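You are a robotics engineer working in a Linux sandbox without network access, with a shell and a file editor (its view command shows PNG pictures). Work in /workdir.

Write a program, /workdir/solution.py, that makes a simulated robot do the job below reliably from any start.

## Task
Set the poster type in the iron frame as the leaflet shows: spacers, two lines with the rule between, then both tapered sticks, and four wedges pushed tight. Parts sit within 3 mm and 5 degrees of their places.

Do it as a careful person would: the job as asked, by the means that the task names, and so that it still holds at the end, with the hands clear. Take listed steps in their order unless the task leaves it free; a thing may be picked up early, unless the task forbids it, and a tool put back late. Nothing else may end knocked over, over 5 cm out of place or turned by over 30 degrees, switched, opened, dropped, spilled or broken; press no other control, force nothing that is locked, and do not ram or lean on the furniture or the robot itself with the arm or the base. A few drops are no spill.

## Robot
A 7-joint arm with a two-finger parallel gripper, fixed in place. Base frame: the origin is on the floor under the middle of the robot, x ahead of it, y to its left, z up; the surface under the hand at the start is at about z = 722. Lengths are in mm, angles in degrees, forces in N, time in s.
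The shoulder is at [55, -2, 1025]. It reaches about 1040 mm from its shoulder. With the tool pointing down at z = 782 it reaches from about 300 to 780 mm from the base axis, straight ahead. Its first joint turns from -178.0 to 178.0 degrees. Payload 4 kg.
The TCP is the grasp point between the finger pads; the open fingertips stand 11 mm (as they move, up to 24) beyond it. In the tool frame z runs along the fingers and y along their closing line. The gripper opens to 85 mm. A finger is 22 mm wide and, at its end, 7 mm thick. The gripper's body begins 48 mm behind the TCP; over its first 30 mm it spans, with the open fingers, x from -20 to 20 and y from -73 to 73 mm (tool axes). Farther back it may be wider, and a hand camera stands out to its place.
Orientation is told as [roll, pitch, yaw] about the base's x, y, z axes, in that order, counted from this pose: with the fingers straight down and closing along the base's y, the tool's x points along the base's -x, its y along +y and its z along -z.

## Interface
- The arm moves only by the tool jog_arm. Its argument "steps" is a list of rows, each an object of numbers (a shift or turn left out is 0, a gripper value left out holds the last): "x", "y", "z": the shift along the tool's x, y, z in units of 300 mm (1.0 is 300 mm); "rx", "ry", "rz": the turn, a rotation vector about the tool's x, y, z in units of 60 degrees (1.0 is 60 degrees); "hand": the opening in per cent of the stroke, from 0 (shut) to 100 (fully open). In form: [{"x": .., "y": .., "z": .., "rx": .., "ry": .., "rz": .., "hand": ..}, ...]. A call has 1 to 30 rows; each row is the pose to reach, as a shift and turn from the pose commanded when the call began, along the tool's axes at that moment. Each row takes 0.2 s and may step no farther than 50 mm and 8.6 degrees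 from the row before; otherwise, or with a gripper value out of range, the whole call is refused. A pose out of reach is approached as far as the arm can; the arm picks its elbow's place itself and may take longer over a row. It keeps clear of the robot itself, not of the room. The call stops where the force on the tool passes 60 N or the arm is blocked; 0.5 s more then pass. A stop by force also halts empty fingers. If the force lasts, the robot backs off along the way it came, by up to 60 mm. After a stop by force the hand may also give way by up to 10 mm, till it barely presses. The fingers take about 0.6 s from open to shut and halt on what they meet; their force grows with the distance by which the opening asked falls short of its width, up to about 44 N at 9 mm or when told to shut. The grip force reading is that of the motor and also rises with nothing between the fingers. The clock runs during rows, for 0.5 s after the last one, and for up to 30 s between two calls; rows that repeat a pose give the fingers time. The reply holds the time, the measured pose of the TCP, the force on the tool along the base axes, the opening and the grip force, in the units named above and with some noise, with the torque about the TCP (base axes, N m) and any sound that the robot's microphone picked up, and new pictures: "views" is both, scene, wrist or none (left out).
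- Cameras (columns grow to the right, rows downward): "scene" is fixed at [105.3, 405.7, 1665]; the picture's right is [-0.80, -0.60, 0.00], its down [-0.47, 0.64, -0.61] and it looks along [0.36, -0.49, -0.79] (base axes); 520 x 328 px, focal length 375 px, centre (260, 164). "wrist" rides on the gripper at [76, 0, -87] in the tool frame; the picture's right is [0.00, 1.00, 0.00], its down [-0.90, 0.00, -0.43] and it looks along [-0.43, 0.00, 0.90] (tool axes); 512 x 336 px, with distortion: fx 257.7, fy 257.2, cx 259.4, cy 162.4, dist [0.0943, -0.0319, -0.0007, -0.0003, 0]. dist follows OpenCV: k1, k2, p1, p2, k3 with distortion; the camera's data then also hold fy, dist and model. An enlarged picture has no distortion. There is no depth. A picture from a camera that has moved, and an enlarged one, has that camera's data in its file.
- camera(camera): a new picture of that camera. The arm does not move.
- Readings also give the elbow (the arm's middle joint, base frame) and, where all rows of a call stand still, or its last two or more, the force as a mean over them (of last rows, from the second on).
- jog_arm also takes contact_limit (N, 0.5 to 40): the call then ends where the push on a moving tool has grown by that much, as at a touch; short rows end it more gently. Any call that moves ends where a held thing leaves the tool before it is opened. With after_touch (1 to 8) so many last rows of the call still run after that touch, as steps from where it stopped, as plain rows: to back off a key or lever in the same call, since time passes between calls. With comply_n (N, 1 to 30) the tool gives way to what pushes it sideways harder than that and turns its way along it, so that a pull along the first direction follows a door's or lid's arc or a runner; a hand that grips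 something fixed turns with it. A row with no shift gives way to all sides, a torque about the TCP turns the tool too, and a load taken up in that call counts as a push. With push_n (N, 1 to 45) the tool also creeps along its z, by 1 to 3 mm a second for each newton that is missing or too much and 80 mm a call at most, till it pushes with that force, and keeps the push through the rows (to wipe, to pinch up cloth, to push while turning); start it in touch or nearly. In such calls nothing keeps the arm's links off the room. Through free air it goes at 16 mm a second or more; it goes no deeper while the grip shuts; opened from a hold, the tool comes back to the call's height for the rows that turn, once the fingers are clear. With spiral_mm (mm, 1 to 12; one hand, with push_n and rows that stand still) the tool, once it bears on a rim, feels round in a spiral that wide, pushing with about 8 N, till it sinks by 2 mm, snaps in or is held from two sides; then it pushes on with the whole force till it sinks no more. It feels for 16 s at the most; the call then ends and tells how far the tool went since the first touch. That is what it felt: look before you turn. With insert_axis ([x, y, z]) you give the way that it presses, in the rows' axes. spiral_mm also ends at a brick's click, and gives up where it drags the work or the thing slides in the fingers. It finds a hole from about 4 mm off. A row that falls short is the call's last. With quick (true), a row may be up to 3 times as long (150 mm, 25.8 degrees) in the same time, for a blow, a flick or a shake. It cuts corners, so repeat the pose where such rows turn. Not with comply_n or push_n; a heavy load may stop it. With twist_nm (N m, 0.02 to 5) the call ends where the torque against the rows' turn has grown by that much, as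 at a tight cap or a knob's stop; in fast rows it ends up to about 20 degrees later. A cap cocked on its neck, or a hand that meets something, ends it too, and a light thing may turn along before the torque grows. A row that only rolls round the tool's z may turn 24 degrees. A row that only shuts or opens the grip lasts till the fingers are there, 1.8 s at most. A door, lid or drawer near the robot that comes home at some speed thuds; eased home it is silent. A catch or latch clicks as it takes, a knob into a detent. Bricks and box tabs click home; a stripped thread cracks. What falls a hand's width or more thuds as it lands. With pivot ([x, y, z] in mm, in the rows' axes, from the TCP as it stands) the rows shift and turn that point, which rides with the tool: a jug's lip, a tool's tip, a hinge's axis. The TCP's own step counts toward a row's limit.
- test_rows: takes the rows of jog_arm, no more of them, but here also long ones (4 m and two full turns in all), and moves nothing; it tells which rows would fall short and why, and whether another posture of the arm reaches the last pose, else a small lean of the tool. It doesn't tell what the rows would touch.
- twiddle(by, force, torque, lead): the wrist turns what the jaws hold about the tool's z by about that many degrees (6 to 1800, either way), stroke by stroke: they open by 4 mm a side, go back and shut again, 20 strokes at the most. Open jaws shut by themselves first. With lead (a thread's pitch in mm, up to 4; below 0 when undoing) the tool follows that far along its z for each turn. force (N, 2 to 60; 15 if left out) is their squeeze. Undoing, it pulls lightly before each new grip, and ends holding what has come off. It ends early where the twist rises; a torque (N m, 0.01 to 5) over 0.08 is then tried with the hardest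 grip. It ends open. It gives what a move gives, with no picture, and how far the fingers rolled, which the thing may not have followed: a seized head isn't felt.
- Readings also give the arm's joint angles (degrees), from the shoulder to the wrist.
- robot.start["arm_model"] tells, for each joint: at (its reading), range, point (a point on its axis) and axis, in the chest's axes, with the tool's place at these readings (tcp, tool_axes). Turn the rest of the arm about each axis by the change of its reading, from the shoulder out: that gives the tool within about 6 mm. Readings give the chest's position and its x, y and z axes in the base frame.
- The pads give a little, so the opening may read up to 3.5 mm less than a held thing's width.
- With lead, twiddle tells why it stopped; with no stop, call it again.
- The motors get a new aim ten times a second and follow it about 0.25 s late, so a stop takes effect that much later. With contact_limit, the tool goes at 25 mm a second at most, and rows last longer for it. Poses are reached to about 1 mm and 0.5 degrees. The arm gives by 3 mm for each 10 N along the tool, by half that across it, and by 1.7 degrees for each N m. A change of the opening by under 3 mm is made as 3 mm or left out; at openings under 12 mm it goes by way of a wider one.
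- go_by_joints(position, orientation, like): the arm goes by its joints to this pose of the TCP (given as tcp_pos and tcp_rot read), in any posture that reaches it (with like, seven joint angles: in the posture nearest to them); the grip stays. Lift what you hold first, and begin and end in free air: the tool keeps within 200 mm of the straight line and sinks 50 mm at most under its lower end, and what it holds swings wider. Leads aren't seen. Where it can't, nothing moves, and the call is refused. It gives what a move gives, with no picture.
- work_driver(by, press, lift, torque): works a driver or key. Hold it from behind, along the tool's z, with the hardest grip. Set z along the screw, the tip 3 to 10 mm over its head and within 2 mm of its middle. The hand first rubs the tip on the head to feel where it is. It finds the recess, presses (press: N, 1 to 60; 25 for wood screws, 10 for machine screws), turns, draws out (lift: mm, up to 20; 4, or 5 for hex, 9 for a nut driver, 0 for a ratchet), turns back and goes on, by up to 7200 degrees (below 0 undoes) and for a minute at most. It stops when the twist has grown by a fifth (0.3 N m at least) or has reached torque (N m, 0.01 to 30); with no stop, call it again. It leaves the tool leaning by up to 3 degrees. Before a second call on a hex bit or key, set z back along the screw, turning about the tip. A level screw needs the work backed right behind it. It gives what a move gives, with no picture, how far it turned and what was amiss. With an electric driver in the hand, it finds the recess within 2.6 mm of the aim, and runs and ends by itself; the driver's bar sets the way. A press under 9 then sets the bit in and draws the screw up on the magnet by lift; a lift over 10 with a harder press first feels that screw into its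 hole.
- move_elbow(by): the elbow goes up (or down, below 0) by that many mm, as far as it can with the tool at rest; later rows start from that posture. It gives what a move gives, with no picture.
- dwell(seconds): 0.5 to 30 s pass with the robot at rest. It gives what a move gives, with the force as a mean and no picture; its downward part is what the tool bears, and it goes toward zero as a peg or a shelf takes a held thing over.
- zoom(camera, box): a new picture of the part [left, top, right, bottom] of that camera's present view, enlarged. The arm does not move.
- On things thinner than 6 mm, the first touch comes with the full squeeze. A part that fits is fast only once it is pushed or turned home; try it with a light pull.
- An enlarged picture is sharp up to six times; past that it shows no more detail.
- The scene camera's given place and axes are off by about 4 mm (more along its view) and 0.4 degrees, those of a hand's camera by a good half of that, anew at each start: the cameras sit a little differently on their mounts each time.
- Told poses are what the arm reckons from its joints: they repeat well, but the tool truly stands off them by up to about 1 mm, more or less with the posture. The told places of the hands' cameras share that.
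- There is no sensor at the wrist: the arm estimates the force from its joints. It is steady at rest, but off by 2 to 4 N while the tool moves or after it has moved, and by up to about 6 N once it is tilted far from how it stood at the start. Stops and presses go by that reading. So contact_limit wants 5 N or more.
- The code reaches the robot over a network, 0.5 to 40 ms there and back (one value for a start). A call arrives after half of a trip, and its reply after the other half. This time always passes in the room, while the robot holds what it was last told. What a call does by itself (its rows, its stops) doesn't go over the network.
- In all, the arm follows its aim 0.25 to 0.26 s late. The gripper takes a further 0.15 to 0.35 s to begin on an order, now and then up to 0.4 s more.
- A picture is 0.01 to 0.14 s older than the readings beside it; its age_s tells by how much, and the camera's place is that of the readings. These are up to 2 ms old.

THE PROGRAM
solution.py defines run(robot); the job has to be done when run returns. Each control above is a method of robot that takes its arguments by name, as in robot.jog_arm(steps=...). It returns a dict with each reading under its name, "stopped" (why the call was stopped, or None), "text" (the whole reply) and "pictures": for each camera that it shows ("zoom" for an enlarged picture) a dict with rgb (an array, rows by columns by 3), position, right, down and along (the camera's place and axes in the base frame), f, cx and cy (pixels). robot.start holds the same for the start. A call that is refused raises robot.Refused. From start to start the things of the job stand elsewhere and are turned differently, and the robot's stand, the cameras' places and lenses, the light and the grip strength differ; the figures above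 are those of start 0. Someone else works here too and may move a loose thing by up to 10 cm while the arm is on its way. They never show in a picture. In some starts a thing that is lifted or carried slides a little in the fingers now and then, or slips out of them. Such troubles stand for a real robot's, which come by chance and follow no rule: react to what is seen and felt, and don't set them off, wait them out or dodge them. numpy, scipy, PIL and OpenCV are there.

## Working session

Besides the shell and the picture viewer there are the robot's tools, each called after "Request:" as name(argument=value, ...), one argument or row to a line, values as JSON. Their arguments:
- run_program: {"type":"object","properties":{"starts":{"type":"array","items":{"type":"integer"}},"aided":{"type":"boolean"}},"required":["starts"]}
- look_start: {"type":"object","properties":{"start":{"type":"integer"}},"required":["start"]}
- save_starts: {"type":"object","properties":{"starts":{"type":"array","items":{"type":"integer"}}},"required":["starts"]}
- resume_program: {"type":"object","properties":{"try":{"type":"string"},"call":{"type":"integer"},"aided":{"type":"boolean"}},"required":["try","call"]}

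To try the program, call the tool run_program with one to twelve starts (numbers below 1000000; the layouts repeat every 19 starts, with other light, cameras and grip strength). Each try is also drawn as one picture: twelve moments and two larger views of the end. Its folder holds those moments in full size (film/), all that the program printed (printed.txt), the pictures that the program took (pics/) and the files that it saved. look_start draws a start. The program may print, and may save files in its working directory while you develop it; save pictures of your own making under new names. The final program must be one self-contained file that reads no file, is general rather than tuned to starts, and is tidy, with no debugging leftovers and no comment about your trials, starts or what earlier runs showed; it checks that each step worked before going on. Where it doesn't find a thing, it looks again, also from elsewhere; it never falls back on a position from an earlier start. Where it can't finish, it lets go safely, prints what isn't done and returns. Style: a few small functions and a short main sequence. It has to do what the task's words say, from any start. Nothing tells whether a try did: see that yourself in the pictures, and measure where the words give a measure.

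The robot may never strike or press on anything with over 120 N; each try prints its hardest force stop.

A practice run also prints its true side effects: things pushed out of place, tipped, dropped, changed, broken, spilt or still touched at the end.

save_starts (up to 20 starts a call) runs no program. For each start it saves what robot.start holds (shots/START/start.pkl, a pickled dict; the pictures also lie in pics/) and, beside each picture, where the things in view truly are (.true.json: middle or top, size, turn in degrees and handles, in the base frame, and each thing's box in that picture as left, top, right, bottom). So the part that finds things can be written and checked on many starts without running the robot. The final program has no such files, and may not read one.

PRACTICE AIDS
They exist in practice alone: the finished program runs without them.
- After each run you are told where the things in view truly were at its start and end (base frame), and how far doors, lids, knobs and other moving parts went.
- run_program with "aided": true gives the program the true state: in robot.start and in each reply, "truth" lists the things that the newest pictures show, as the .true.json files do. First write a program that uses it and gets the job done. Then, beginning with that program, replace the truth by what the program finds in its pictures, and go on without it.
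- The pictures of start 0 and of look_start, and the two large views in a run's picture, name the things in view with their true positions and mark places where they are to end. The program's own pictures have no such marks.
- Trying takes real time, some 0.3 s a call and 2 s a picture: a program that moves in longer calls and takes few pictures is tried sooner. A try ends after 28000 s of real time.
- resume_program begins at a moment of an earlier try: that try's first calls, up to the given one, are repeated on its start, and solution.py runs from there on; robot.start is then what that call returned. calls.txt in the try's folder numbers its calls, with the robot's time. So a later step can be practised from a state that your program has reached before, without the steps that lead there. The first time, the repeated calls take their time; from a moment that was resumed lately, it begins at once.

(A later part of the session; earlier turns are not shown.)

```bash
cd /workdir && cat src/f_plan.py src/g_job.py src/z_debug.py
```

```text
# ---------------------------------------------------------------- the leaflet's layout

# In the frame's axes: from the middle of its floor, x to the right and y away from the robot.
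LEFT, RIGHT, AWAY, NEAR = np.array([[-1.0, 0, 0], [1, 0, 0], [0, 1, 0], [0, -1, 0]])
UP = np.array([0, 0, 1.0])
SLANT = np.degrees(np.arctan2(11.5, 161))


@dataclass
class Slot:
    kind: str
    home: np.ndarray    # where the part ends
    entry: np.ndarray   # where it is let down, with room for the fingers
    grip: np.ndarray    # the middle of the fingertips, in the part's axes
    touch: np.ndarray   # the way to its neighbour, felt while it is held
    push: np.ndarray    # the way it is pushed home
    tips: float         # the height of the fingertips in that push


def spot(right, down, yaw=0):
    """A pose measured from the frame's far left corner."""
    return pose(right - 105, 83 - down, 0, yaw)


def shifted(place, shift):
    return pose(*shift) @ place


def line_slots(letters, down):
    slots, right = [], 15
    for kind in letters:
        width = np.ptp(SHAPES[kind].outline[:, 0])
        home = spot(right + width / 2, down)
        slots.append(Slot(kind, home, shifted(home, (6, -16)), pose(max(0, 15 - width / 2), 0, 7), LEFT, AWAY, 13.5))
        right += width
    return slots


def bar_slot(kind, home, touch, push):
    return Slot(kind, home, shifted(home, -6 * touch - 17 * push), pose(z=6), touch, push, 2)


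def stick_slot(corner, side):
    """corner: where the wide end meets the type, with x along the type; side: 1 if the frame is toward +y, else -1."""
    home = corner @ pose(yaw=-side * SLANT) @ pose(80.5, side * 15)
    entry = corner @ pose(-0.3, side * 40, 0, side * SLANT) @ pose(80.5, -side * 15)
    return Slot('stick', home, entry, pose(-8, 0, 13), None, -side * corner[:3, 1], 13.5)


def wedge_slot(kind, corner, side, along):
    half = np.ptp(SHAPES[kind].outline[:, 1]) / 2 - 1.5
    home = corner @ pose(along, side * (43 - half), 0, 180 + side * -SLANT)
    entry = shifted(home, 12 * corner[:3, 0] + 2 * side * corner[:3, 1])
    return Slot(kind, home, entry, pose(0, -side * (15.5 - half), 13, 90), -side * corner[:3, 1], -corner[:3, 0], 13.5)


SIDE, FOOT = (spot(167, 2, -90), 1), (spot(2, 123, 0), -1)
SLOTS = [bar_slot('long spacer', spot(83.5, 7.5), LEFT, AWAY), bar_slot('short spacer', spot(7.5, 69, 90), AWAY, LEFT),
         *line_slots('YALC', 40), bar_slot('rule', spot(91, 69), LEFT, AWAY), *line_slots('KNI&', 98),
         stick_slot(*SIDE), stick_slot(*FOOT),
         wedge_slot('narrow wedge', *SIDE, 42), wedge_slot('narrow wedge', *FOOT, 42),
         wedge_slot('wide wedge', *SIDE, 115), wedge_slot('wide wedge', *FOOT, 115)]


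# ---------------------------------------------------------------- finding things

STONE_HEIGHT = 24
CARRY = 72  # the TCP's height over the frame's floor on its ways
SEARCH_ORDER = ['stick', 'wide wedge', 'narrow wedge', '&', 'N', 'K', 'C', 'A', 'Y', 'L', 'I',
                'rule', 'long spacer', 'short spacer']


class Shop:
    """The arm, and what is known of the things on the table."""

    def __init__(self, robot):
        self.arm = Arm(robot)
        self.frame = self.leaflet = None
        self.loose = []     # (kind, pose)
        self.placed = {}    # index of the slot: pose

    def on_table(self, x=0, y=0, yaw=0):
        return self.frame @ pose(x, y, -STONE_HEIGHT, yaw)

    def fixtures(self):
        return [(STONE, self.on_table()), (LEAFLET, self.leaflet)]

    def obstacles(self, but):
        return self.fixtures() + [(SHAPES[kind], place) for kind, place in self.loose
                                  if np.linalg.norm(place[:3, 3] - but[:3, 3]) > 12]

    def raised(self, hand):
        return shifted(hand, UP * (self.frame[2, 3] + CARRY - hand[2, 3]))


def find_frame(arm):
    """The frame's rough pose: found by the scene camera, confirmed by the hand's."""
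    floor = pose(300, 0, 722 + STONE_HEIGHT)
    for aside in (None, -60, 110):
        if aside is not None:
            arm.unwind(pose(*arm.shoulder, aside) @ pose(380, 0, 30, 180))
        score, frame = match([arm.look('scene')], FRAME, floor, (1200, 1400), 5.0)[0]
        if score < 0.55:
            continue
        if frame[:3, 1] @ (frame[:3, 3] - arm.shoulder) < 0:
            frame = frame @ pose(yaw=180)
        arm.unwind(frame @ pose(0, -20, 280, 270))
        score, frame = match([arm.look()], FRAME, frame, (120, 120), 1.5, range(-8, 9))[0]
        if score > 0.6:
            return frame
    raise Mishap('the frame was not found')


def feel_floor(arm, frame):
    arm.glide(frame @ pose(0, 0, tip(0) + 14, 270), 0)
    if not arm.feel(shifted(arm.hand, -24 * UP)):
        raise Mishap("the frame's floor was not felt")
    return shifted(frame, UP * (arm.hand[2, 3] - tip(0) - frame[2, 3]))


def rivets_in(picture, frame, doubt):
    """(picture, rivet, where it seems to be) for each rivet that shows."""
    fits = [(rivet, *fit(picture, RIVET, pose(*point), (doubt, doubt)))
            for rivet, point in enumerate(apply(frame, RIVETS)) if picture.worth(point) > 0.1]
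    return [(picture, rivet, place[:3, 3]) for rivet, score, place in fits if score > 0.5]


def measure_frame(shop):
    """Finds the frame exactly, and the hand camera's true mount with it, from the rivets seen from three sides."""
    arm = shop.arm
    frame = feel_floor(arm, find_frame(arm))
    pictures = []
    for yaw, side in ((180, 113), (270, 91), (360, 113)):
        for back, height in ((30 + side, 84), (30 - side, 84), (55 - side, 220)):
            arm.glide(frame @ pose(yaw=yaw) @ pose(back, 0, height), 85)
            pictures.append(arm.look())
    for doubt in (10, 4):
        sightings = [sighting for picture in pictures for sighting in rivets_in(picture, frame, doubt)]
        arm.mount, frame, error = calibrate(sightings, frame)
        for picture in pictures:
            picture.place = picture.told @ arm.mount
    if len(sightings) < 12 or error > 1:
        raise Mishap("the frame's rivets were not measured")
    shop.frame = frame


def recognise(pictures, kind, centre, size, taken=(), count=1):
    """Poses of the things of a kind that stand within `size` around `centre`, the surest first."""
    shape, found = SHAPES[kind], []
    length = np.ptp(shape.outline)
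    for likeness, place in match(pictures, shape, centre, size, count=count, taken=taken):
        picture = max(pictures, key=lambda p: p.worth(apply(place, shape.corners)).mean())
        turns = (0, 180) if kind == 'N' else (0,)
        doubt = (2 + length / 20, 4, 0, 250 / length)
        contrast, place = max((fit(picture, shape, place @ pose(yaw=turn), doubt) for turn in turns), key=lambda f: f[0])
        found.append((likeness + contrast, place))
    return [place for score, place in sorted(found, key=lambda f: -f[0]) if score > (1.25 if len(kind) == 1 else 1.05)]


def survey(shop, side):
    """Looks over the whole table, toward the right (side 0) or the left (side 1), for all that is not yet placed."""
    arm, pictures = shop.arm, []
    stations = np.linspace(-470, 370, 7) + 50 * side
    for x in stations if between(shop.frame, arm.hand)[0, 3] < 0 else stations[::-1]:
        hand = arm.leaned(shop.frame @ pose(x - 50 * side, 20 - 50 * side, 250, 180 * side))
        arm.glide(hand, 85)
        pictures.append(arm.look())
    score, leaflet = match(pictures, LEAFLET, shop.on_table(0, 200), (400, 160))[0]
    if score > 0.6:
        shop.leaflet = leaflet
    if shop.leaflet is None:
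        raise Mishap('the leaflet was not found')
    wanted = [slot.kind for index, slot in enumerate(SLOTS) if index not in shop.placed]
    shop.loose, taken = [], shop.fixtures()
    for kind in sorted(set(wanted), key=SEARCH_ORDER.index):
        for place in recognise(pictures, kind, shop.on_table(-40, 40), (1140, 600), taken, wanted.count(kind) + 2):
            if clearance(place[None, :3, 3], taken) > 6 and [k for k, _ in shop.loose].count(kind) < wanted.count(kind):
                shop.loose.append((kind, place))
                taken.append((SHAPES[kind], place))


# ---------------------------------------------------------------- taking parts

def leaflet_room(shop, path, balls=HAND_BALLS):
    return (clearance(apply(np.array(path), balls[:, :3]), [(LEAFLET, shop.leaflet)]) - balls[:, 3]).min()


def in_front(shop, hand):
    """The pose drawn back to in front of the leaflet, with the same twist."""
    point = hand[:3, 3] - shop.frame[:3, 1] * max(0, between(shop.frame, hand)[1, 3] - 10)
    return pose(*point, shop.arm.twist(hand) + shop.arm.bearing(point), *numbers(hand)[4:])


def travel(shop, target, opening=None):
    """Goes over the things to the target, round the leaflet where it is in the way."""
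    arm = shop.arm
    balls = np.r_[HAND_BALLS, [[-60, 0, -20, 30], [60, 0, -20, 30]]]
    leave, enter = in_front(shop, arm.hand), in_front(shop, target)
    for route in ([target], [leave, target], [enter, target], [leave, enter, target]):
        path = [hand for start, end in zip([arm.hand] + route, route) for hand in arm.line(start, end, 20)]
        if leaflet_room(shop, path, balls) > 15:
            break
    for stop in route:
        arm.glide(stop, opening)


@dataclass
class Grip:
    hand: np.ndarray
    width: float
    opening: float
    final: bool  # the part can go from this grip into its slot


def width_at(shape, grip):
    """The width of a part between fingers that stand at `grip`."""
    if abs(grip[0, 0]) < 0.5:
        return np.ptp(shape.outline[:, 0])
    return 2 * np.interp(grip[0, 3] - 11, *shape.outline[[3, 2]].T)


def hover(shop, hand):
    return hand @ pose(z=(shop.frame[2, 3] + CARRY - hand[2, 3]) / hand[2, 2])


def grip_choices(shop, slot):
    """(cost, fingertips' pose in the part's axes, final) for the ways to take a part; the cheapest first."""
    shape, choices = SHAPES[slot.kind], []
    for flip in (0, 180) if slot.kind in ('long spacer', 'short spacer', 'rule', 'I') else (0,):
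        for turn in (0, 180):
            twist = shop.arm.twist(shop.frame @ slot.entry @ slot.grip @ pose(yaw=turn))
            if 12 < twist < 348:
                choices.append((abs(twist - 180) / 60, pose(yaw=flip) @ slot.grip @ pose(yaw=turn), True))
    long = np.ptp(shape.outline) > 60
    for x, yaw, pitch in itertools.product((0, -30, 30) if long else (0,), range(0, 360, 180 if long else 90),
                                           range(-50, 51, 5)):
        low = 4 + 11 * abs(np.sin(np.radians(pitch)))
        choices.append((20 + abs(pitch) / 3 + abs(x) / 4, pose(x, 0, low, yaw, pitch), False))
    return sorted(choices, key=lambda choice: choice[0])


def choose_grip(shop, slot, place):
    """The cost and the best grip for a part that stands at `place`."""
    arm, obstacles, best = shop.arm, shop.obstacles(but=place), (np.inf, None)
    for cost, tips, final in grip_choices(shop, slot):
        width = width_at(SHAPES[slot.kind], tips)
        hand = place @ tips @ pose(z=tip(width))
        above = hover(shop, hand)
        if cost > best[0] or not all(map(arm.reaches, (hand, above, shop.raised(hand)))):
            continue
        ways = [hand, above] + arm.line(shop.raised(hand), in_front(shop, shop.raised(hand)), 20)
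        room = min(leaflet_room(shop, ways), (apply(hand, HAND_BALLS[:, :3])[:, 2] - HAND_BALLS[:, 3]).min() - place[2, 3] - 20)
        for spare in (14, 7):
            gap = clearance(apply(hand, finger_points(width + spare)), obstacles).min()
            total = cost + abs(arm.twist(hand) - 180) / 60 + (spare < 10) * 3 + 12 * max(0, 3 - gap) + 4 * max(0, 12 - room)
            if total < best[0] and gap > -4 and room > -5:
                best = total, Grip(hand, width, width + spare, final)
    return best


def approach(shop, slot):
    """Goes over a part for the slot and measures it from close by; gives its pose and the grip for it."""
    plans = [(*choose_grip(shop, slot, place), index) for index, (kind, place) in enumerate(shop.loose) if kind == slot.kind]
    _, grip, index = min(plans, key=lambda plan: plan[0], default=(0, None, 0))
    for _ in range(3):
        if grip is None:
            break
        above = hover(shop, grip.hand)
        travel(shop, above, 85)
        found = recognise([shop.arm.look()], slot.kind, shop.loose[index][1], (50, 50))
        if not found:
            break
        shop.loose[index] = slot.kind, found[0]
        grip = choose_grip(shop, slot, found[0])[1]
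        if grip and np.abs(numbers(between(above, hover(shop, grip.hand)))).max() < 12:
            return shop.loose.pop(index)[1], grip
    raise Mishap('it was not found where it can be taken')


def take(shop, slot):
    """Lifts a part for the slot; gives the grip and the part's pose in the hand."""
    arm = shop.arm
    place, grip = approach(shop, slot)
    start = grip.hand @ pose(z=24 / grip.hand[2, 2])
    arm.glide(start, grip.opening)
    arm.settle(start)
    if arm.feel(grip.hand):
        raise Mishap('a finger met something')
    arm.fingers(0)
    if not -5 < arm.width - grip.width < 2:
        raise Mishap('the grip missed')
    held = between(arm.hand, place)
    held[1, 3] = between(grip.hand, place)[1, 3]
    arm.glide(shop.raised(arm.hand), step=20)
    return grip, held


def check_hold(shop, kind, grip, held):
    """The part's pose in the hand, as it is seen now."""
    arm = shop.arm
    if arm.width < grip.width - 5:
        raise Mishap('it slipped out')
    score, place = fit(arm.look(), SHAPES[kind], arm.hand @ held, (4, 4, 0, 4))
    return between(arm.hand, place)


def let_go(shop, grip, spare):
    arm = shop.arm
    arm.fingers(grip.width + spare)
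    arm.glide(shop.raised(arm.hand), step=20)


def put_aside(shop, slot, grip, held):
    """Sets the part down on a free spot nearby, turned so that it can be taken for its slot."""
    arm, shape, options = shop.arm, SHAPES[slot.kind], []
    obstacles, now = shop.obstacles(but=arm.hand), arm.hand @ held
    body = np.r_[np.array(rim(shape.outline, 10, 10))[:, :3], apply(np.linalg.inv(held), finger_points(grip.width + 12))]
    for x, y, yaw in itertools.product(range(-460, 461, 30), range(-190, 91, 30), range(0, 360, 30)):
        place = shop.on_table(x, y, yaw)
        hand = place @ np.linalg.inv(held)
        if arm.reaches(hand) and arm.reaches(shop.raised(hand)):
            gap = clearance(apply(place, body), obstacles).min()
            options.append((np.linalg.norm(place[:3, 3] - now[:3, 3]) / 20 + abs(arm.twist(hand) - 180) / 20 - min(gap, 35), place))
    for _, place in sorted(options, key=lambda option: option[0]):
        cost, regrip = choose_grip(shop, slot, place)
        if cost < 9 and np.linalg.norm(regrip.hand[:2, 3] - arm.shoulder[:2]) < 660:
            break
    hand = place @ np.linalg.inv(held)
    travel(shop, shop.raised(hand))
    arm.glide(shifted(hand, 30 * UP))
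    if arm.feel(shifted(hand, -0.5 * UP)) and arm.hand[2, 3] > hand[2, 3] + 8:
        raise Mishap('the spot to set it down was not free')
    shop.loose.append((slot.kind, arm.hand @ held))
    shop.loose[-1][1][2, 3] = place[2, 3]
    let_go(shop, grip, 12)


# ---------------------------------------------------------------- setting parts

def level(place):
    return pose(*numbers(place)[:4])


def put_in(shop, slot, grip, held):
    """Lets the part down into the frame beside its neighbour; gives its pose there."""
    arm, entry, is_wedge = shop.arm, shop.frame @ slot.entry, 'wedge' in slot.kind
    if slot.kind in ('long spacer', 'short spacer', 'rule', 'I'):
        held = min((held, held @ pose(yaw=180)), key=lambda h: abs(arm.twist(entry @ np.linalg.inv(h)) - 180) + 400 * (
            np.linalg.norm(np.linalg.inv(h)[:2, 3] - slot.grip[:2, 3]) > 3))
    travel(shop, shop.raised(level(entry @ np.linalg.inv(held))))
    held = check_hold(shop, slot.kind, grip, held)
    hand = level(entry @ np.linalg.inv(held))
    arm.glide(shifted(hand, 28 * UP))
    arm.settle(shifted(hand, 28 * UP))
    if arm.feel(shifted(hand, (14.5 if is_wedge else 2.5) * UP)):
        raise Mishap('it met something on its way down')
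    if slot.touch is not None:
        arm.feel(shifted(arm.hand, 14 * shop.frame[:3, :3] @ slot.touch))
    if arm.feel(shifted(arm.hand, (hand[2, 3] - 0.5 - arm.hand[2, 3]) * UP)) and arm.hand[2, 3] > hand[2, 3] + 6:
        raise Mishap('it did not reach the floor')
    if is_wedge:
        arm.feel(shifted(arm.hand, 35 * shop.frame[:3, :3] @ slot.push), 8)
    place = level(arm.hand @ held)
    place[2, 3] = shop.frame[2, 3]
    let_go(shop, grip, 4.5)
    return place


def push(shop, slot, place, way, force=6):
    """Pushes a part with the edge of the shut fingers till it is stopped; gives its pose then."""
    arm, shape = shop.arm, SHAPES[slot.kind]
    ahead = shop.frame[:3, :3] @ way
    if slot.kind == 'stick' and way @ slot.push > 0.5:
        back = 12
    else:
        back = -((apply(place, shape.corners) - place[:3, 3]) @ ahead).min()
    aim = apply(place, [[0, slot.grip[1, 3] * 0.6, 0]])[0]
    yaw = np.degrees(np.arctan2(ahead[1], ahead[0]))
    start = min((pose(*aim - (back + 14.5) * ahead + (slot.tips + tip(0)) * UP, yaw + turn) for turn in (0, 180)),
                key=lambda hand: abs(arm.twist(hand) - 180))
    travel(shop, shop.raised(start), 0)
    arm.glide(shifted(start, (26 - slot.tips) * UP))
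    arm.settle(shifted(start, (26 - slot.tips) * UP))
    if arm.feel(start):
        raise Mishap('the fingers found no room behind it')
    missing = (shop.frame @ slot.home - place)[:3, 3] @ ahead
    arm.feel(shifted(start, (max(missing, 0) + 12 + force) * ahead), force)
    moved = (arm.hand - start)[:3, 3] @ ahead - 3.5
    arm.glide(shifted(arm.hand, -2.5 * ahead))
    arm.glide(shop.raised(arm.hand), step=20)
    return shifted(place, moved * ahead)


def inspect(shop):
    """Measures all parts in the frame anew."""
    travel(shop, shop.frame @ pose(0, 15, 170, 270), 85)
    picture = shop.arm.look()
    for index, place in shop.placed.items():
        shop.placed[index] = fit(picture, SHAPES[SLOTS[index].kind], place, (3, 3, 0, 3))[1]


def miss(shop, index):
    """How far a part is from its place: to the right, away, and turned."""
    home, place = SLOTS[index].home, between(shop.frame, shop.placed[index])
    return np.r_[(place - home)[:2, 3], numbers(between(home, place))[3]]


def set_part(shop, index):
    slot = SLOTS[index]
    grip, held = take(shop, slot)
    if not grip.final:
        put_aside(shop, slot, grip, held)
        grip, held = take(shop, slot)
    place = put_in(shop, slot, grip, held)
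    if 'wedge' not in slot.kind:
        place = push(shop, slot, place, slot.push)
    shop.placed[index] = place
    inspect(shop)


def tighten(shop):
    wedges = [index for index, slot in enumerate(SLOTS) if 'wedge' in slot.kind]
    for force in (12, 25, 25):
        for index in wedges:
            push(shop, SLOTS[index], shop.placed[index], SLOTS[index].push, force)
            inspect(shop)


def run(robot):
    shop = Shop(robot)
    measure_frame(shop)
    survey(shop, 0)
    for index in range(len(SLOTS)):
        set_part(shop, index)
    tighten(shop)

# ======== development logging (not part of the final program)
import pickle as _pk, traceback as _tb, time as _tm
np.set_printoptions(suppress=True, precision=1, linewidth=250)
_LOG = []; _PICS = []; _S = {'n': 0, 'stack': [], 'shop': None}
def _log(*a): _LOG.append('  ' * len(_S['stack']) + ' '.join(str(x) for x in a))
def _fr(p):
    sh = _S['shop']
    return numbers(between(sh.frame, p) if sh is not None and sh.frame is not None else p)
def _show(x):
    if isinstance(x, np.ndarray) and x.shape == (4, 4): return str(_fr(x))
    if isinstance(x, Slot): return x.kind
    if isinstance(x, Grip): return f'Grip({_fr(x.hand)} w={x.width:.1f} o={x.opening:.0f} {x.final})'
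    if isinstance(x, (list, tuple)): return '[' + ','.join(_show(y) for y in x[:6]) + ']'
    if isinstance(x, (float, np.floating)): return '%.2f' % x
    if isinstance(x, (str, int, np.ndarray, bool)) or x is None: return str(x)
    return ''
def _trace(name, args=True):
    if name not in globals(): return
    f = globals()[name]
    def g(*a, **k):
        if a and isinstance(a[0], Shop): _S['shop'] = a[0]
        _log('>', name, *[_show(x) for x in a if args]); _S['stack'].append(name)
        try: r = f(*a, **k)
        except Exception as e:
            _S['stack'].pop(); _log('!', name, repr(e)); raise
        _S['stack'].pop()
        if r is not None: _log('<', name, _show(r))
        if name == 'inspect': _log('  miss', *[f'{SLOTS[i].kind[:4]}{miss(a[0], i)}' for i in a[0].placed])
        if name == 'survey': _log('  loose', *[f'{k_}{_fr(p)[[0,1,3]]}' for k_, p in a[0].loose], 'leaflet', _fr(a[0].leaflet))
        if name == 'check_hold': _log('  slide', numbers(r) - numbers(a[3]))
        return r
    globals()[name] = g
for _n in 'find_frame feel_floor measure_frame survey approach take check_hold put_aside put_in push inspect set_part tighten recover seat'.split(): _trace(_n)
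_trace('calibrate', False)
class _Spy:
    def __init__(s, robot): s._r = robot; s.start = robot.start; s.Refused = robot.Refused
    def __getattr__(s, name):
        def call(**k):
            r = getattr(s._r, name)(**k); _S['n'] += 1
            h = pose(*r['tcp_pos'], *r['tcp_rot'][::-1]) if 'tcp_pos' in r else None
            if name == 'camera':
                sh = _S['shop']
                _PICS.append(dict(n=_S['n'], stack=list(_S['stack']), data=r['pictures'][k['camera']], truth=r.get('truth'), hand=h,
                                  frame=sh and sh.frame, mount=sh and sh.arm.mount))
                _log(f"#{_S['n']} pic {len(_PICS) - 1}")
            else:
                extra = [f'{a}={b}' for a, b in r.items() if a.startswith('out of') or 'sound' in a or 'heard' in a]
                _log(f"#{_S['n']} t={r['clock']:.0f} {name[:4]}{len(k.get('steps', []))} {k.get('contact_limit', '')}", _fr(h), 'F', r.get('mean force', r['wrist_force']),
                     'w', r['width'], r['grasp_force'], 'j7', r['joint angles'][6], 'e', int(r['elbow'][2]), r['stopped'] or '', *extra)
            return r
        return call
_run = run
def run(robot):
    t0 = _tm.time()
    try: _run(_Spy(robot))
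    except Exception: print(_tb.format_exc()[-700:])
    sh = _S['shop']
    print('calls', _S['n'], 'pics', len(_PICS), 'real', int(_tm.time() - t0), 'mishaps', [l.strip() for l in _LOG if l.strip().startswith('! ')][:8])
    open('log.txt', 'w').write('\n'.join(_LOG))
    _pk.dump(dict(pics=_PICS, frame=sh.frame, placed=sh.placed, leaflet=sh.leaflet, mount=sh.arm.mount), open('keep.pkl', 'wb'))
```

```bash
cd /workdir && ls runs runs/012_start5 && cat common.py mont.py && wc runs/012_start5/log.txt && sed -n 1,140p runs/012_start5/log.txt | cut -c1-220
```

```text
runs:
002_start1
003_start0
004_start0
005_start0
006_start0
007_start0
009_start0
009_start10
009_start11
009_start15
009_start2
009_start20
009_start22
009_start27
009_start33
009_start5
009_start6
009_start7
010_start0
011_start5
012_start5

runs/012_start5:
calls.txt
film
film.png
keep.pkl
log.txt
pics
printed.txt
solution.py
import pickle,time,sys,glob
from sol import *
from mont import mont
np.set_printoptions(suppress=True,precision=2,linewidth=200)
KIND={'brass rule':'rule','tapered stick':'stick','ampersand block':'&'}
def kind(n): return KIND.get(n) or (n.split()[1].upper() if n.startswith('letter') else n)
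def tpose(q): return pose(q['centre'][0],q['centre'][1],q['foot_top_z'][0],q['yaw'])
def draw(p,shape,place,im=None,col=(0,255,255),scale=1):
    if im is None: im=cv2.resize(np.clip(p.image,0,255).astype('u1'),None,fx=scale,fy=scale)
    for u in p.pixels(apply(place,shape.edges[shape.edges[:,2]>0,:3])): cv2.circle(im,(int((u[0]+.5)*scale),int((u[1]+.5)*scale)),0,col,-1)
    return im
def alltruth(d):
    T=[]
    for t,r in [('',d['start'])]+d['keep']:
        for q in r.get('truth',[]):
            k=kind(q['name'])
            if k in SHAPES and not any(k==a and np.linalg.norm(b[:2,3]-q['centre'][:2])<3 for a,b in T): T.append((k,tpose(q)))
    return T
import sys
from PIL import Image
def mont(files,out,cols=2,scale=1.0):
    ims=[Image.open(f).convert('RGB') if isinstance(f,str) else Image.fromarray(f) for f in files]
    w=max(m.width for m in ims); h=max(m.height for m in ims)
    rows=(len(ims)+cols-1)//cols
    W=Image.new('RGB',(w*cols,h*rows))
    for i,m in enumerate(ims): W.paste(m,((i%cols)*w,(i//cols)*h))
    if scale!=1: W=W.resize((int(W.width*scale),int(W.height*scale)),Image.LANCZOS)
    W.save(out)
if __name__=='__main__':
    mont(sys.argv[4:],sys.argv[1],int(sys.argv[2]),float(sys.argv[3]))
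  851 15855 85173 runs/012_start5/log.txt
> measure_frame 
  > find_frame 
    #1 pic 0
    #2 t=9 go_b0  [ 485.7  -19.9 1025.8 -179.8   -0.3    0. ] F [-0.4, -0.3, 1.0] w 85.2 0.0 j7 2.8 e 1425 
    #3 t=10 jog_3  [ 485.6  -19.8 1025.8 -179.7   -0.2    0. ] F [-0.38, -0.36, 1.08] w 85.2 0.0 j7 2.8 e 1425 
    #4 pic 1
  < find_frame [514.  -2. 746. -90.   0.   0.]
  > feel_floor  [514.  -2. 746. -90.   0.   0.]
    #5 t=12 jog_9  [514.1  -1.8 784.  179.7   0.1   0.2] F [-0.47, 0.65, -0.06] w 0.0 20.5 j7 -0.6 e 1347 
    #6 t=14 jog_10 6 [514.6  -1.9 770.  179.7   0.1   0.2] F [-0.4, 0.4, 2.6] w 0.0 19.9 j7 -0.6 e 1339 stopped in row 7: the force on the tool changed by as much as was asked; the commanded pose now lies on the row's li
  < feel_floor [514.  -2. 746. -90.   0.   0.]
  #7 t=18 jog_15  [513.8 140.7 831.1  90.   -0.4  -0.2] F [-0.69, -1.39, 0.1] w 85.2 0.0 j7 -86.8 e 1353 
  #8 pic 2
  #9 t=20 jog_8  [513.7 -85.3 830.1  90.2   0.    0.2] F [-0.68, -0.42, 0.72] w 85.2 0.1 j7 -59.6 e 1358 
  #10 pic 3
  #11 t=22 jog_6  [514.  -59.6 965.7  89.8   0.    0. ] F [-2.43, -0.17, 1.19] w 85.2 0.1 j7 -69.3 e 1402 
  #12 pic 4
  #13 t=26 jog_15  [ 393.1   -1.8  829.8 -179.9    0.     0.2] F [1.01, 0.08, 1.04] w 85.2 0.2 j7 4.2 e 1408 
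  #14 pic 5
  #15 t=28 jog_7  [575.3  -3.4 830.3 180.   -0.1   0.2] F [-0.53, -1.02, 1.27] w 85.2 0.1 j7 3.8 e 1343 
  #16 pic 6
  #17 t=29 jog_6  [549.2  -2.  966.1 180.    0.2  -0.1] F [-1.41, -0.08, 1.0] w 85.2 0.1 j7 2.9 e 1396 
  #18 pic 7
  #19 t=33 jog_15  [ 513.8 -144.6  829.6  -90.2    0.2   -0.2] F [-1.63, -1.6, 1.82] w 85.2 0.1 j7 96.9 e 1356 
  #20 pic 8
  #21 t=35 jog_8  [514.   81.2 829.6 -89.8  -0.2   0.1] F [-0.88, 0.36, 0.89] w 85.2 0.1 j7 69.0 e 1363 
  #22 pic 9
  #23 t=37 jog_6  [512.6  55.2 966.2 -90.3   0.2   0.1] F [-0.79, -0.53, 0.74] w 85.2 0.2 j7 75.7 e 1406 
  #24 pic 10
  > calibrate
  < calibrate [[ 3.2  0.7  1.2 -0.   0.1  0. ],[511.9  -1.5 746.  -90.    0.    0. ],0.19]
  > calibrate
  < calibrate [[ 3.1  0.7  1.2 -0.   0.1  0. ],[511.9  -1.5 746.  -90.    0.    0. ],0.19]
> survey  0
  #25 t=41 jog_13  [-470.6   19.4  249.     0.3    3.4    3.8] F [-0.59, -1.07, 0.62] w 85.2 0.1 j7 40.1 e 1290 
  #26 pic 11
  #27 t=42 jog_6  [-329.7   20.1  249.9   -0.1    0.1   -0.4] F [-0.82, -0.56, 1.42] w 85.2 0.0 j7 48.1 e 1346 
  #28 pic 12
  #29 t=44 jog_6  [-190.1   19.4  249.6    0.    -0.1    0.2] F [-0.96, -0.61, 1.75] w 85.2 0.1 j7 60.4 e 1387 
  #30 pic 13
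  #31 t=46 jog_6  [-50.1  20.2 250.8   0.    0.    0.3] F [0.02, -0.55, -0.62] w 85.2 0.0 j7 77.8 e 1404 
  #32 pic 14
  #33 t=48 jog_6  [ 90.4  20.1 249.7   0.    0.1  -0.6] F [-0.74, -1.69, 1.34] w 85.2 0.1 j7 95.5 e 1400 
  #34 pic 15
  #35 t=50 jog_6  [230.4  19.2 249.9   0.   -0.3   0.2] F [-0.42, 0.16, 2.03] w 85.2 0.1 j7 111.1 e 1381 
  #36 pic 16
  #37 t=51 jog_6  [368.9  20.1 249.3  -0.3   0.2   0.1] F [0.0, -1.23, -0.41] w 85.2 0.0 j7 124.1 e 1330 
  #38 pic 17
  loose stick[251.8 -61.8 176.4] stick[245.9   0.5  -3.8] wide wedge[ 209.8 -141.7   76.6] wide wedge[ 129.5 -212.2   91.7] narrow wedge[ 284.3 -145.5  116.7] narrow wedge[391.9 -68.5 102.7] &[-413.5 -151.   172.9] N[-25
> set_part  0
  > take  long spacer
    > approach  long spacer
      #39 t=86 jog_20  [ 320.6   84.3  102.  -148.   -12.6    0.1] F [0.8, -4.3, -0.1] w 85.2 0.0 j7 -18.7 e 1207 
      #40 t=88 jog_6  [ 310.5   97.4   71.7 -177.7  -15.1   -0.2] F [1.11, -3.05, 0.63] w 85.2 0.0 j7 -43.0 e 1207 
      #41 pic 18
      #42 t=90 jog_5  [ 287.4   95.2   72.9 -177.4   -0.2    0.1] F [-0.35, -1.01, -0.94] w 85.2 0.1 j7 -45.9 e 1263 
      #43 pic 19
    < approach [[288.2  95.6 -24.    2.6   0.    0. ],Grip([ 288.2   95.6    6.3 -177.4    0.     0. ] w=15.0 o=29 True)]
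    #44 t=92 jog_4  [ 288.4   95.7   29.3 -177.4    0.4   -0.1] F [0.98, -0.6, 0.07] w 28.8 0.0 j7 -45.3 e 1244 
    #45 t=93 jog_2  [ 288.8   95.8   30.4 -177.4    0.1    0.3] F [0.5, 0.1, 0.4] w 28.8 0.1 j7 -45.4 e 1242 
    #46 t=96 jog_11 6 [ 287.9   95.4    6.6 -177.4   -0.3    0.1] F [-0.52, -1.23, -0.19] w 28.8 0.0 j7 -44.7 e 1231 
    #47 t=97 jog_3  [ 287.7   95.9    6.9 -177.4   -0.1   -0.3] F [0.41, -1.79, -0.44] w 14.9 25.0 j7 -44.6 e 1232 
    #48 t=99 jog_6  [ 287.8   95.1   71.5 -177.4   -0.1   -0.2] F [-0.32, -1.31, 0.8] w 14.9 24.9 j7 -45.9 e 1263 
  < take [Grip([ 288.2   95.6    6.3 -177.4    0.     0. ] w=15.0 o=29 True),[  -1.1 -512.5 -776.9  -90.    -0.1   -0.3]]
  > put_in  long spacer Grip([ 288.2   95.6    6.3 -177.4    0.     0. ] w=15.0 o=29 True) [  -1.1 -512.5 -776.9  -90.    -0.1   -0.3]
    #49 t=100 jog_5  [287.3  10.3  71.3 178.6  -0.2  -0.2] F [-2.52, -1.75, 0.41] w 14.9 24.8 j7 -42.0 e 1311 
    #50 t=105 jog_20  [ 45.9  49.8  72.  -36.6   0.    0.2] F [-1.5, -1.2, 1.1] w 14.9 24.7 j7 49.2 e 1339 
    #51 t=107 jog_7  [-14.8  59.5  71.8   0.    0.   -0.2] F [-0.47, 0.32, -0.05] w 14.9 25.3 j7 72.4 e 1328 
    > check_hold  long spacer Grip([ 288.2   95.6    6.3 -177.4    0.     0. ] w=15.0 o=29 True) [  -1.1 -512.5 -776.9   90.     0.1    0.3]
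      #52 pic 20
    < check_hold [  -0.9 -516.1 -776.9   90.     0.1    0.3]
      slide [-3.6 -0.2  0.   0.1 -0.   0. ]
    #53 t=108 jog_3  [-11.1  58.5  59.1   0.    0.   -0.2] F [-0.43, 0.33, 0.35] w 14.9 25.0 j7 72.3 e 1323 
    #54 t=109 jog_2  [-12.   59.2  58.9   0.    0.   -0.2] F [-0.8, -0.1, 0.7] w 14.9 24.9 j7 72.2 e 1321 
    #55 t=112 jog_11 6 [-11.6  58.7  32.7   0.    0.1   0.5] F [-0.37, -0.04, 0.78] w 14.9 25.2 j7 71.2 e 1312 
    #56 t=114 jog_7 6 [-17.8  58.4  33.   -0.1   0.1   0.5] F [0.5, -1.7, 0.8] w 14.9 25.2 j7 70.5 e 1311 stopped in row 5: the force on the tool changed by as much as was asked; the commanded pose now lies on the row's 
    #57 t=115 jog_3 6 [-17.6  58.7  30.9   0.    0.    0.5] F [-0.38, -1.76, 1.3] w 14.9 24.2 j7 70.4 e 1310 
    #58 t=116 jog_3  [-17.6  58.7  30.9   0.    0.    0.5] F [-0.34, -1.5, 1.07] w 19.9 0.0 j7 70.4 e 1310 
    #59 t=118 jog_5  [-17.8  58.2  71.9   0.    0.    0.5] F [0.95, -1.38, 0.34] w 19.9 0.0 j7 71.8 e 1331 
  < put_in [-21.8  58.7   0.    0.    0.    0. ]
  > push  long spacer [-21.8  58.7   0.    0.    0.    0. ] [0. 1. 0.]
    #60 t=121 jog_15  [-22.   37.8  72.2 -90.3   0.   -0.1] F [-1.39, -0.89, 1.04] w 0.0 20.1 j7 -0.9 e 1349 
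    #61 t=122 jog_3  [-21.4  35.8  49.6 -90.2  -0.1  -0.1] F [-0.79, -1.09, 0.47] w 0.0 19.7 j7 -0.7 e 1339 
    #62 t=123 jog_2  [-21.8  37.2  49.9 -89.7  -0.1  -0.1] F [-0.9, -0.3, 0.2] w 0.0 19.6 j7 -0.4 e 1339 
    #63 t=126 jog_10 6 [-21.9  36.5  26.2 -90.2   0.2   0.2] F [-0.48, -0.05, 0.14] w 0.0 20.1 j7 -1.0 e 1327 
    #64 t=128 jog_14 6 [-22.2  57.   26.3 -90.2  -0.1   0.2] F [-2.0, -1.2, 0.9] w 0.0 14.9 j7 -0.9 e 1318 stopped in row 10: the force on the tool changed by as much as was asked; the commanded pose now lies on the row'
    #65 t=129 jog_3  [-21.7  54.8  26.6 -90.2  -0.1   0.2] F [-1.03, -0.81, 1.18] w 0.0 20.5 j7 -0.9 e 1319 
    #66 t=131 jog_5  [-21.5  54.5  71.7 -90.2  -0.1   0.2] F [0.15, -0.13, -1.53] w 0.0 20.3 j7 -1.0 e 1340 
  < push [-21.8  75.5   0.    0.    0.    0. ]
  > inspect 
    #67 t=132 jog_5  [  0.5  15.  170.1 -89.7   0.   -0.3] F [-1.05, -0.61, 0.65] w 84.7 0.0 j7 2.1 e 1394 
    #68 pic 21
    miss long[-0.   0.1  0.2]
> set_part  1
  > take  short spacer
    > approach  short spacer
      #69 t=135 jog_11  [-283.4 -122.8   71.   -30.6   -0.3    0.2] F [0.58, 0.15, 1.42] w 85.2 0.1 j7 7.2 e 1368 
      #70 pic 22
    < approach [[-282.2 -123.3  -24.   149.6    0.     0. ],Grip([-282.2 -123.3    6.3  -30.4    0.     0. ] w=15.0 o=29 True)]
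    #71 t=137 jog_4  [-281.6 -122.7   29.8  -30.6    0.2   -0.1] F [-0.47, -0.38, 0.39] w 29.5 0.0 j7 6.4 e 1348 
    #72 t=138 jog_2  [-282.8 -123.5   30.1  -30.1    0.2   -0.1] F [0.1, -0.5, -0.1] w 29.5 0.0 j7 6.6 e 1347 
    #73 t=140 jog_10 6 [-281.9 -123.4    6.5  -30.6   -0.3   -0.2] F [-0.4, -0.07, 0.87] w 29.5 0.0 j7 5.6 e 1334 
    #74 t=142 jog_3  [-282.  -123.5    6.5  -30.6   -0.3    0.3] F [-0.01, -0.49, 1.01] w 14.9 25.1 j7 5.0 e 1334 
    #75 t=144 jog_6  [-282.6 -122.7   72.4  -30.6   -0.3    0.3] F [-0.25, -1.37, 0.11] w 14.9 24.9 j7 7.2 e 1369 
  < take [Grip([-282.2 -123.3    6.3  -30.4    0.     0. ] w=15.0 o=29 True),[  -1.1 -512.4 -776.5  -89.8   -0.3    0.3]]
  > put_in  short spacer Grip([-282.2 -123.3    6.3  -30.4    0.     0. ] w=15.0 o=29 True) [  -1.1 -512.4 -776.5  -89.8   -0.3    0.3]
    #76 t=147 jog_11  [-79.6   6.9  71.4 -90.2  -0.1   0. ] F [-0.45, -0.7, 0.48] w 14.9 24.4 j7 -8.5 e 1360 
    > check_hold  short spacer Grip([-282.2 -123.3    6.3  -30.4    0.     0. ] w=15.0 o=29 True) [  -1.1 -512.4 -776.5  -89.8   -0.3    0.3]
      #77 pic 23
    < check_hold [   0.8 -510.5 -776.5  -89.9   -0.3    0.3]
      slide [ 1.9 -1.9  0.  -0.1  0.   0. ]
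    #78 t=148 jog_3  [-79.    9.7  58.1 -90.1  -0.1   0. ] F [-0.13, -1.06, -0.31] w 14.9 25.3 j7 -8.3 e 1352 
    #79 t=149 jog_2  [-79.1   9.8  58.2 -90.1  -0.1   0. ] F [-0.3, -1.1, -0.1] w 14.9 24.2 j7 -8.3 e 1352 
    #80 t=152 jog_11 6 [-79.   10.3  33.3 -90.1  -0.1   0. ] F [-0.66, -0.04, 1.36] w 14.9 24.9 j7 -8.2 e 1339 
    #81 t=153 jog_7 6 [-78.8  15.4  33.4 -90.1  -0.2  -0.4] F [-2.2, -2.0, 1.2] w 14.9 24.4 j7 -7.6 e 1336 stopped in row 5: the force on the tool changed by as much as was asked; the commanded pose now lies on the row's
    #82 t=154 jog_4 6 [-78.5  15.3  30.5 -90.1   0.    0. ] F [-3.38, -3.05, 2.96] w 14.9 24.9 j7 -8.0 e 1336 
    #83 t=156 jog_3  [-78.7  15.4  30.3 -90.1   0.    0. ] F [-2.22, -2.76, 1.43] w 19.9 0.0 j7 -8.0 e 1336 
    #84 t=157 jog_5  [-78.5  15.7  71.6 -90.1   0.2  -0.1] F [-0.81, -0.64, 1.49] w 19.9 0.0 j7 -8.1 e 1357 
  < put_in [-80.4  13.9   0.   90.    0.    0. ]
  > push  short spacer [-80.4  13.9   0.   90.    0.    0. ] [-1.  0.  0.]
    #85 t=161 jog_15  [-58.7  13.6  72.   -0.3   0.    0. ] F [-0.16, 0.84, 2.03] w 0.0 20.2 j7 64.4 e 1348 
    #86 t=162 jog_3  [-58.8  13.4  50.1   0.2   0.    0. ] F [-0.43, 0.31, 0.32] w 0.0 20.0 j7 63.8 e 1338 
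    #87 t=163 jog_2  [-58.1  14.3  50.4   0.2   0.    0. ] F [-0.7, 0.3, 1.1] w 0.0 19.6 j7 63.9 e 1336 
    #88 t=166 jog_11 6 [-58.3  13.9  25.4  -0.3   0.    0. ] F [0.63, 0.05, 1.15] w 0.0 19.6 j7 62.4 e 1324 
    #89 t=168 jog_14 6 [-77.2  13.8  25.6  -0.4  -0.1   0. ] F [0.9, -2.0, 2.5] w 0.0 15.1 j7 60.2 e 1324 stopped in row 9: the force on the tool changed by as much as was asked; the commanded pose now lies on the row's 
    #90 t=169 jog_3  [-75.   13.6  25.5  -0.4  -0.1   0. ] F [1.3, -1.45, 2.39] w 0.0 19.5 j7 60.4 e 1324 
    #91 t=171 jog_5  [-74.4  13.8  72.4  -0.4  -0.2   0. ] F [-0.03, -1.14, 0.06] w 0.0 19.5 j7 62.4 e 1347 
  < push [-95.7  13.9   0.   90.    0.    0. ]
  > inspect 
    #92 t=174 jog_14  [  0.5  15.5 169.4 -89.7   0.2  -0.2] F [0.17, -0.57, 1.33] w 85.2 0.0 j7 0.2 e 1393 
    #93 pic 24
    miss long[-0.   0.1 -0.1] shor[ 0.1 -1.   0. ]
> set_part  2
  > take  Y
    > approach  Y
      #94 t=178 jog_14  [  21.2 -187.9   72.9 -175.8    0.2    0.2] F [0.38, -0.16, 0.2] w 85.2 0.0 j7 -63.5 e 1418 
      #95 pic 25
    < approach [[  22.1 -186.9  -24.  -175.9    0.     0. ],Grip([  22.1 -186.9    4.  -175.9    0.     0. ] w=50.0 o=64 True)]
    #96 t=179 jog_4  [  22.4 -186.7   28.1 -175.7   -0.2   -0.1] F [-0.41, 0.44, 0.35] w 64.3 0.0 j7 -56.5 e 1391 
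    #97 t=182 jog_11 6 [  21.7 -186.2    3.7 -176.1   -0.1    0. ] F [-1.15, -2.26, 0.98] w 64.3 0.0 j7 -55.4 e 1371 
```

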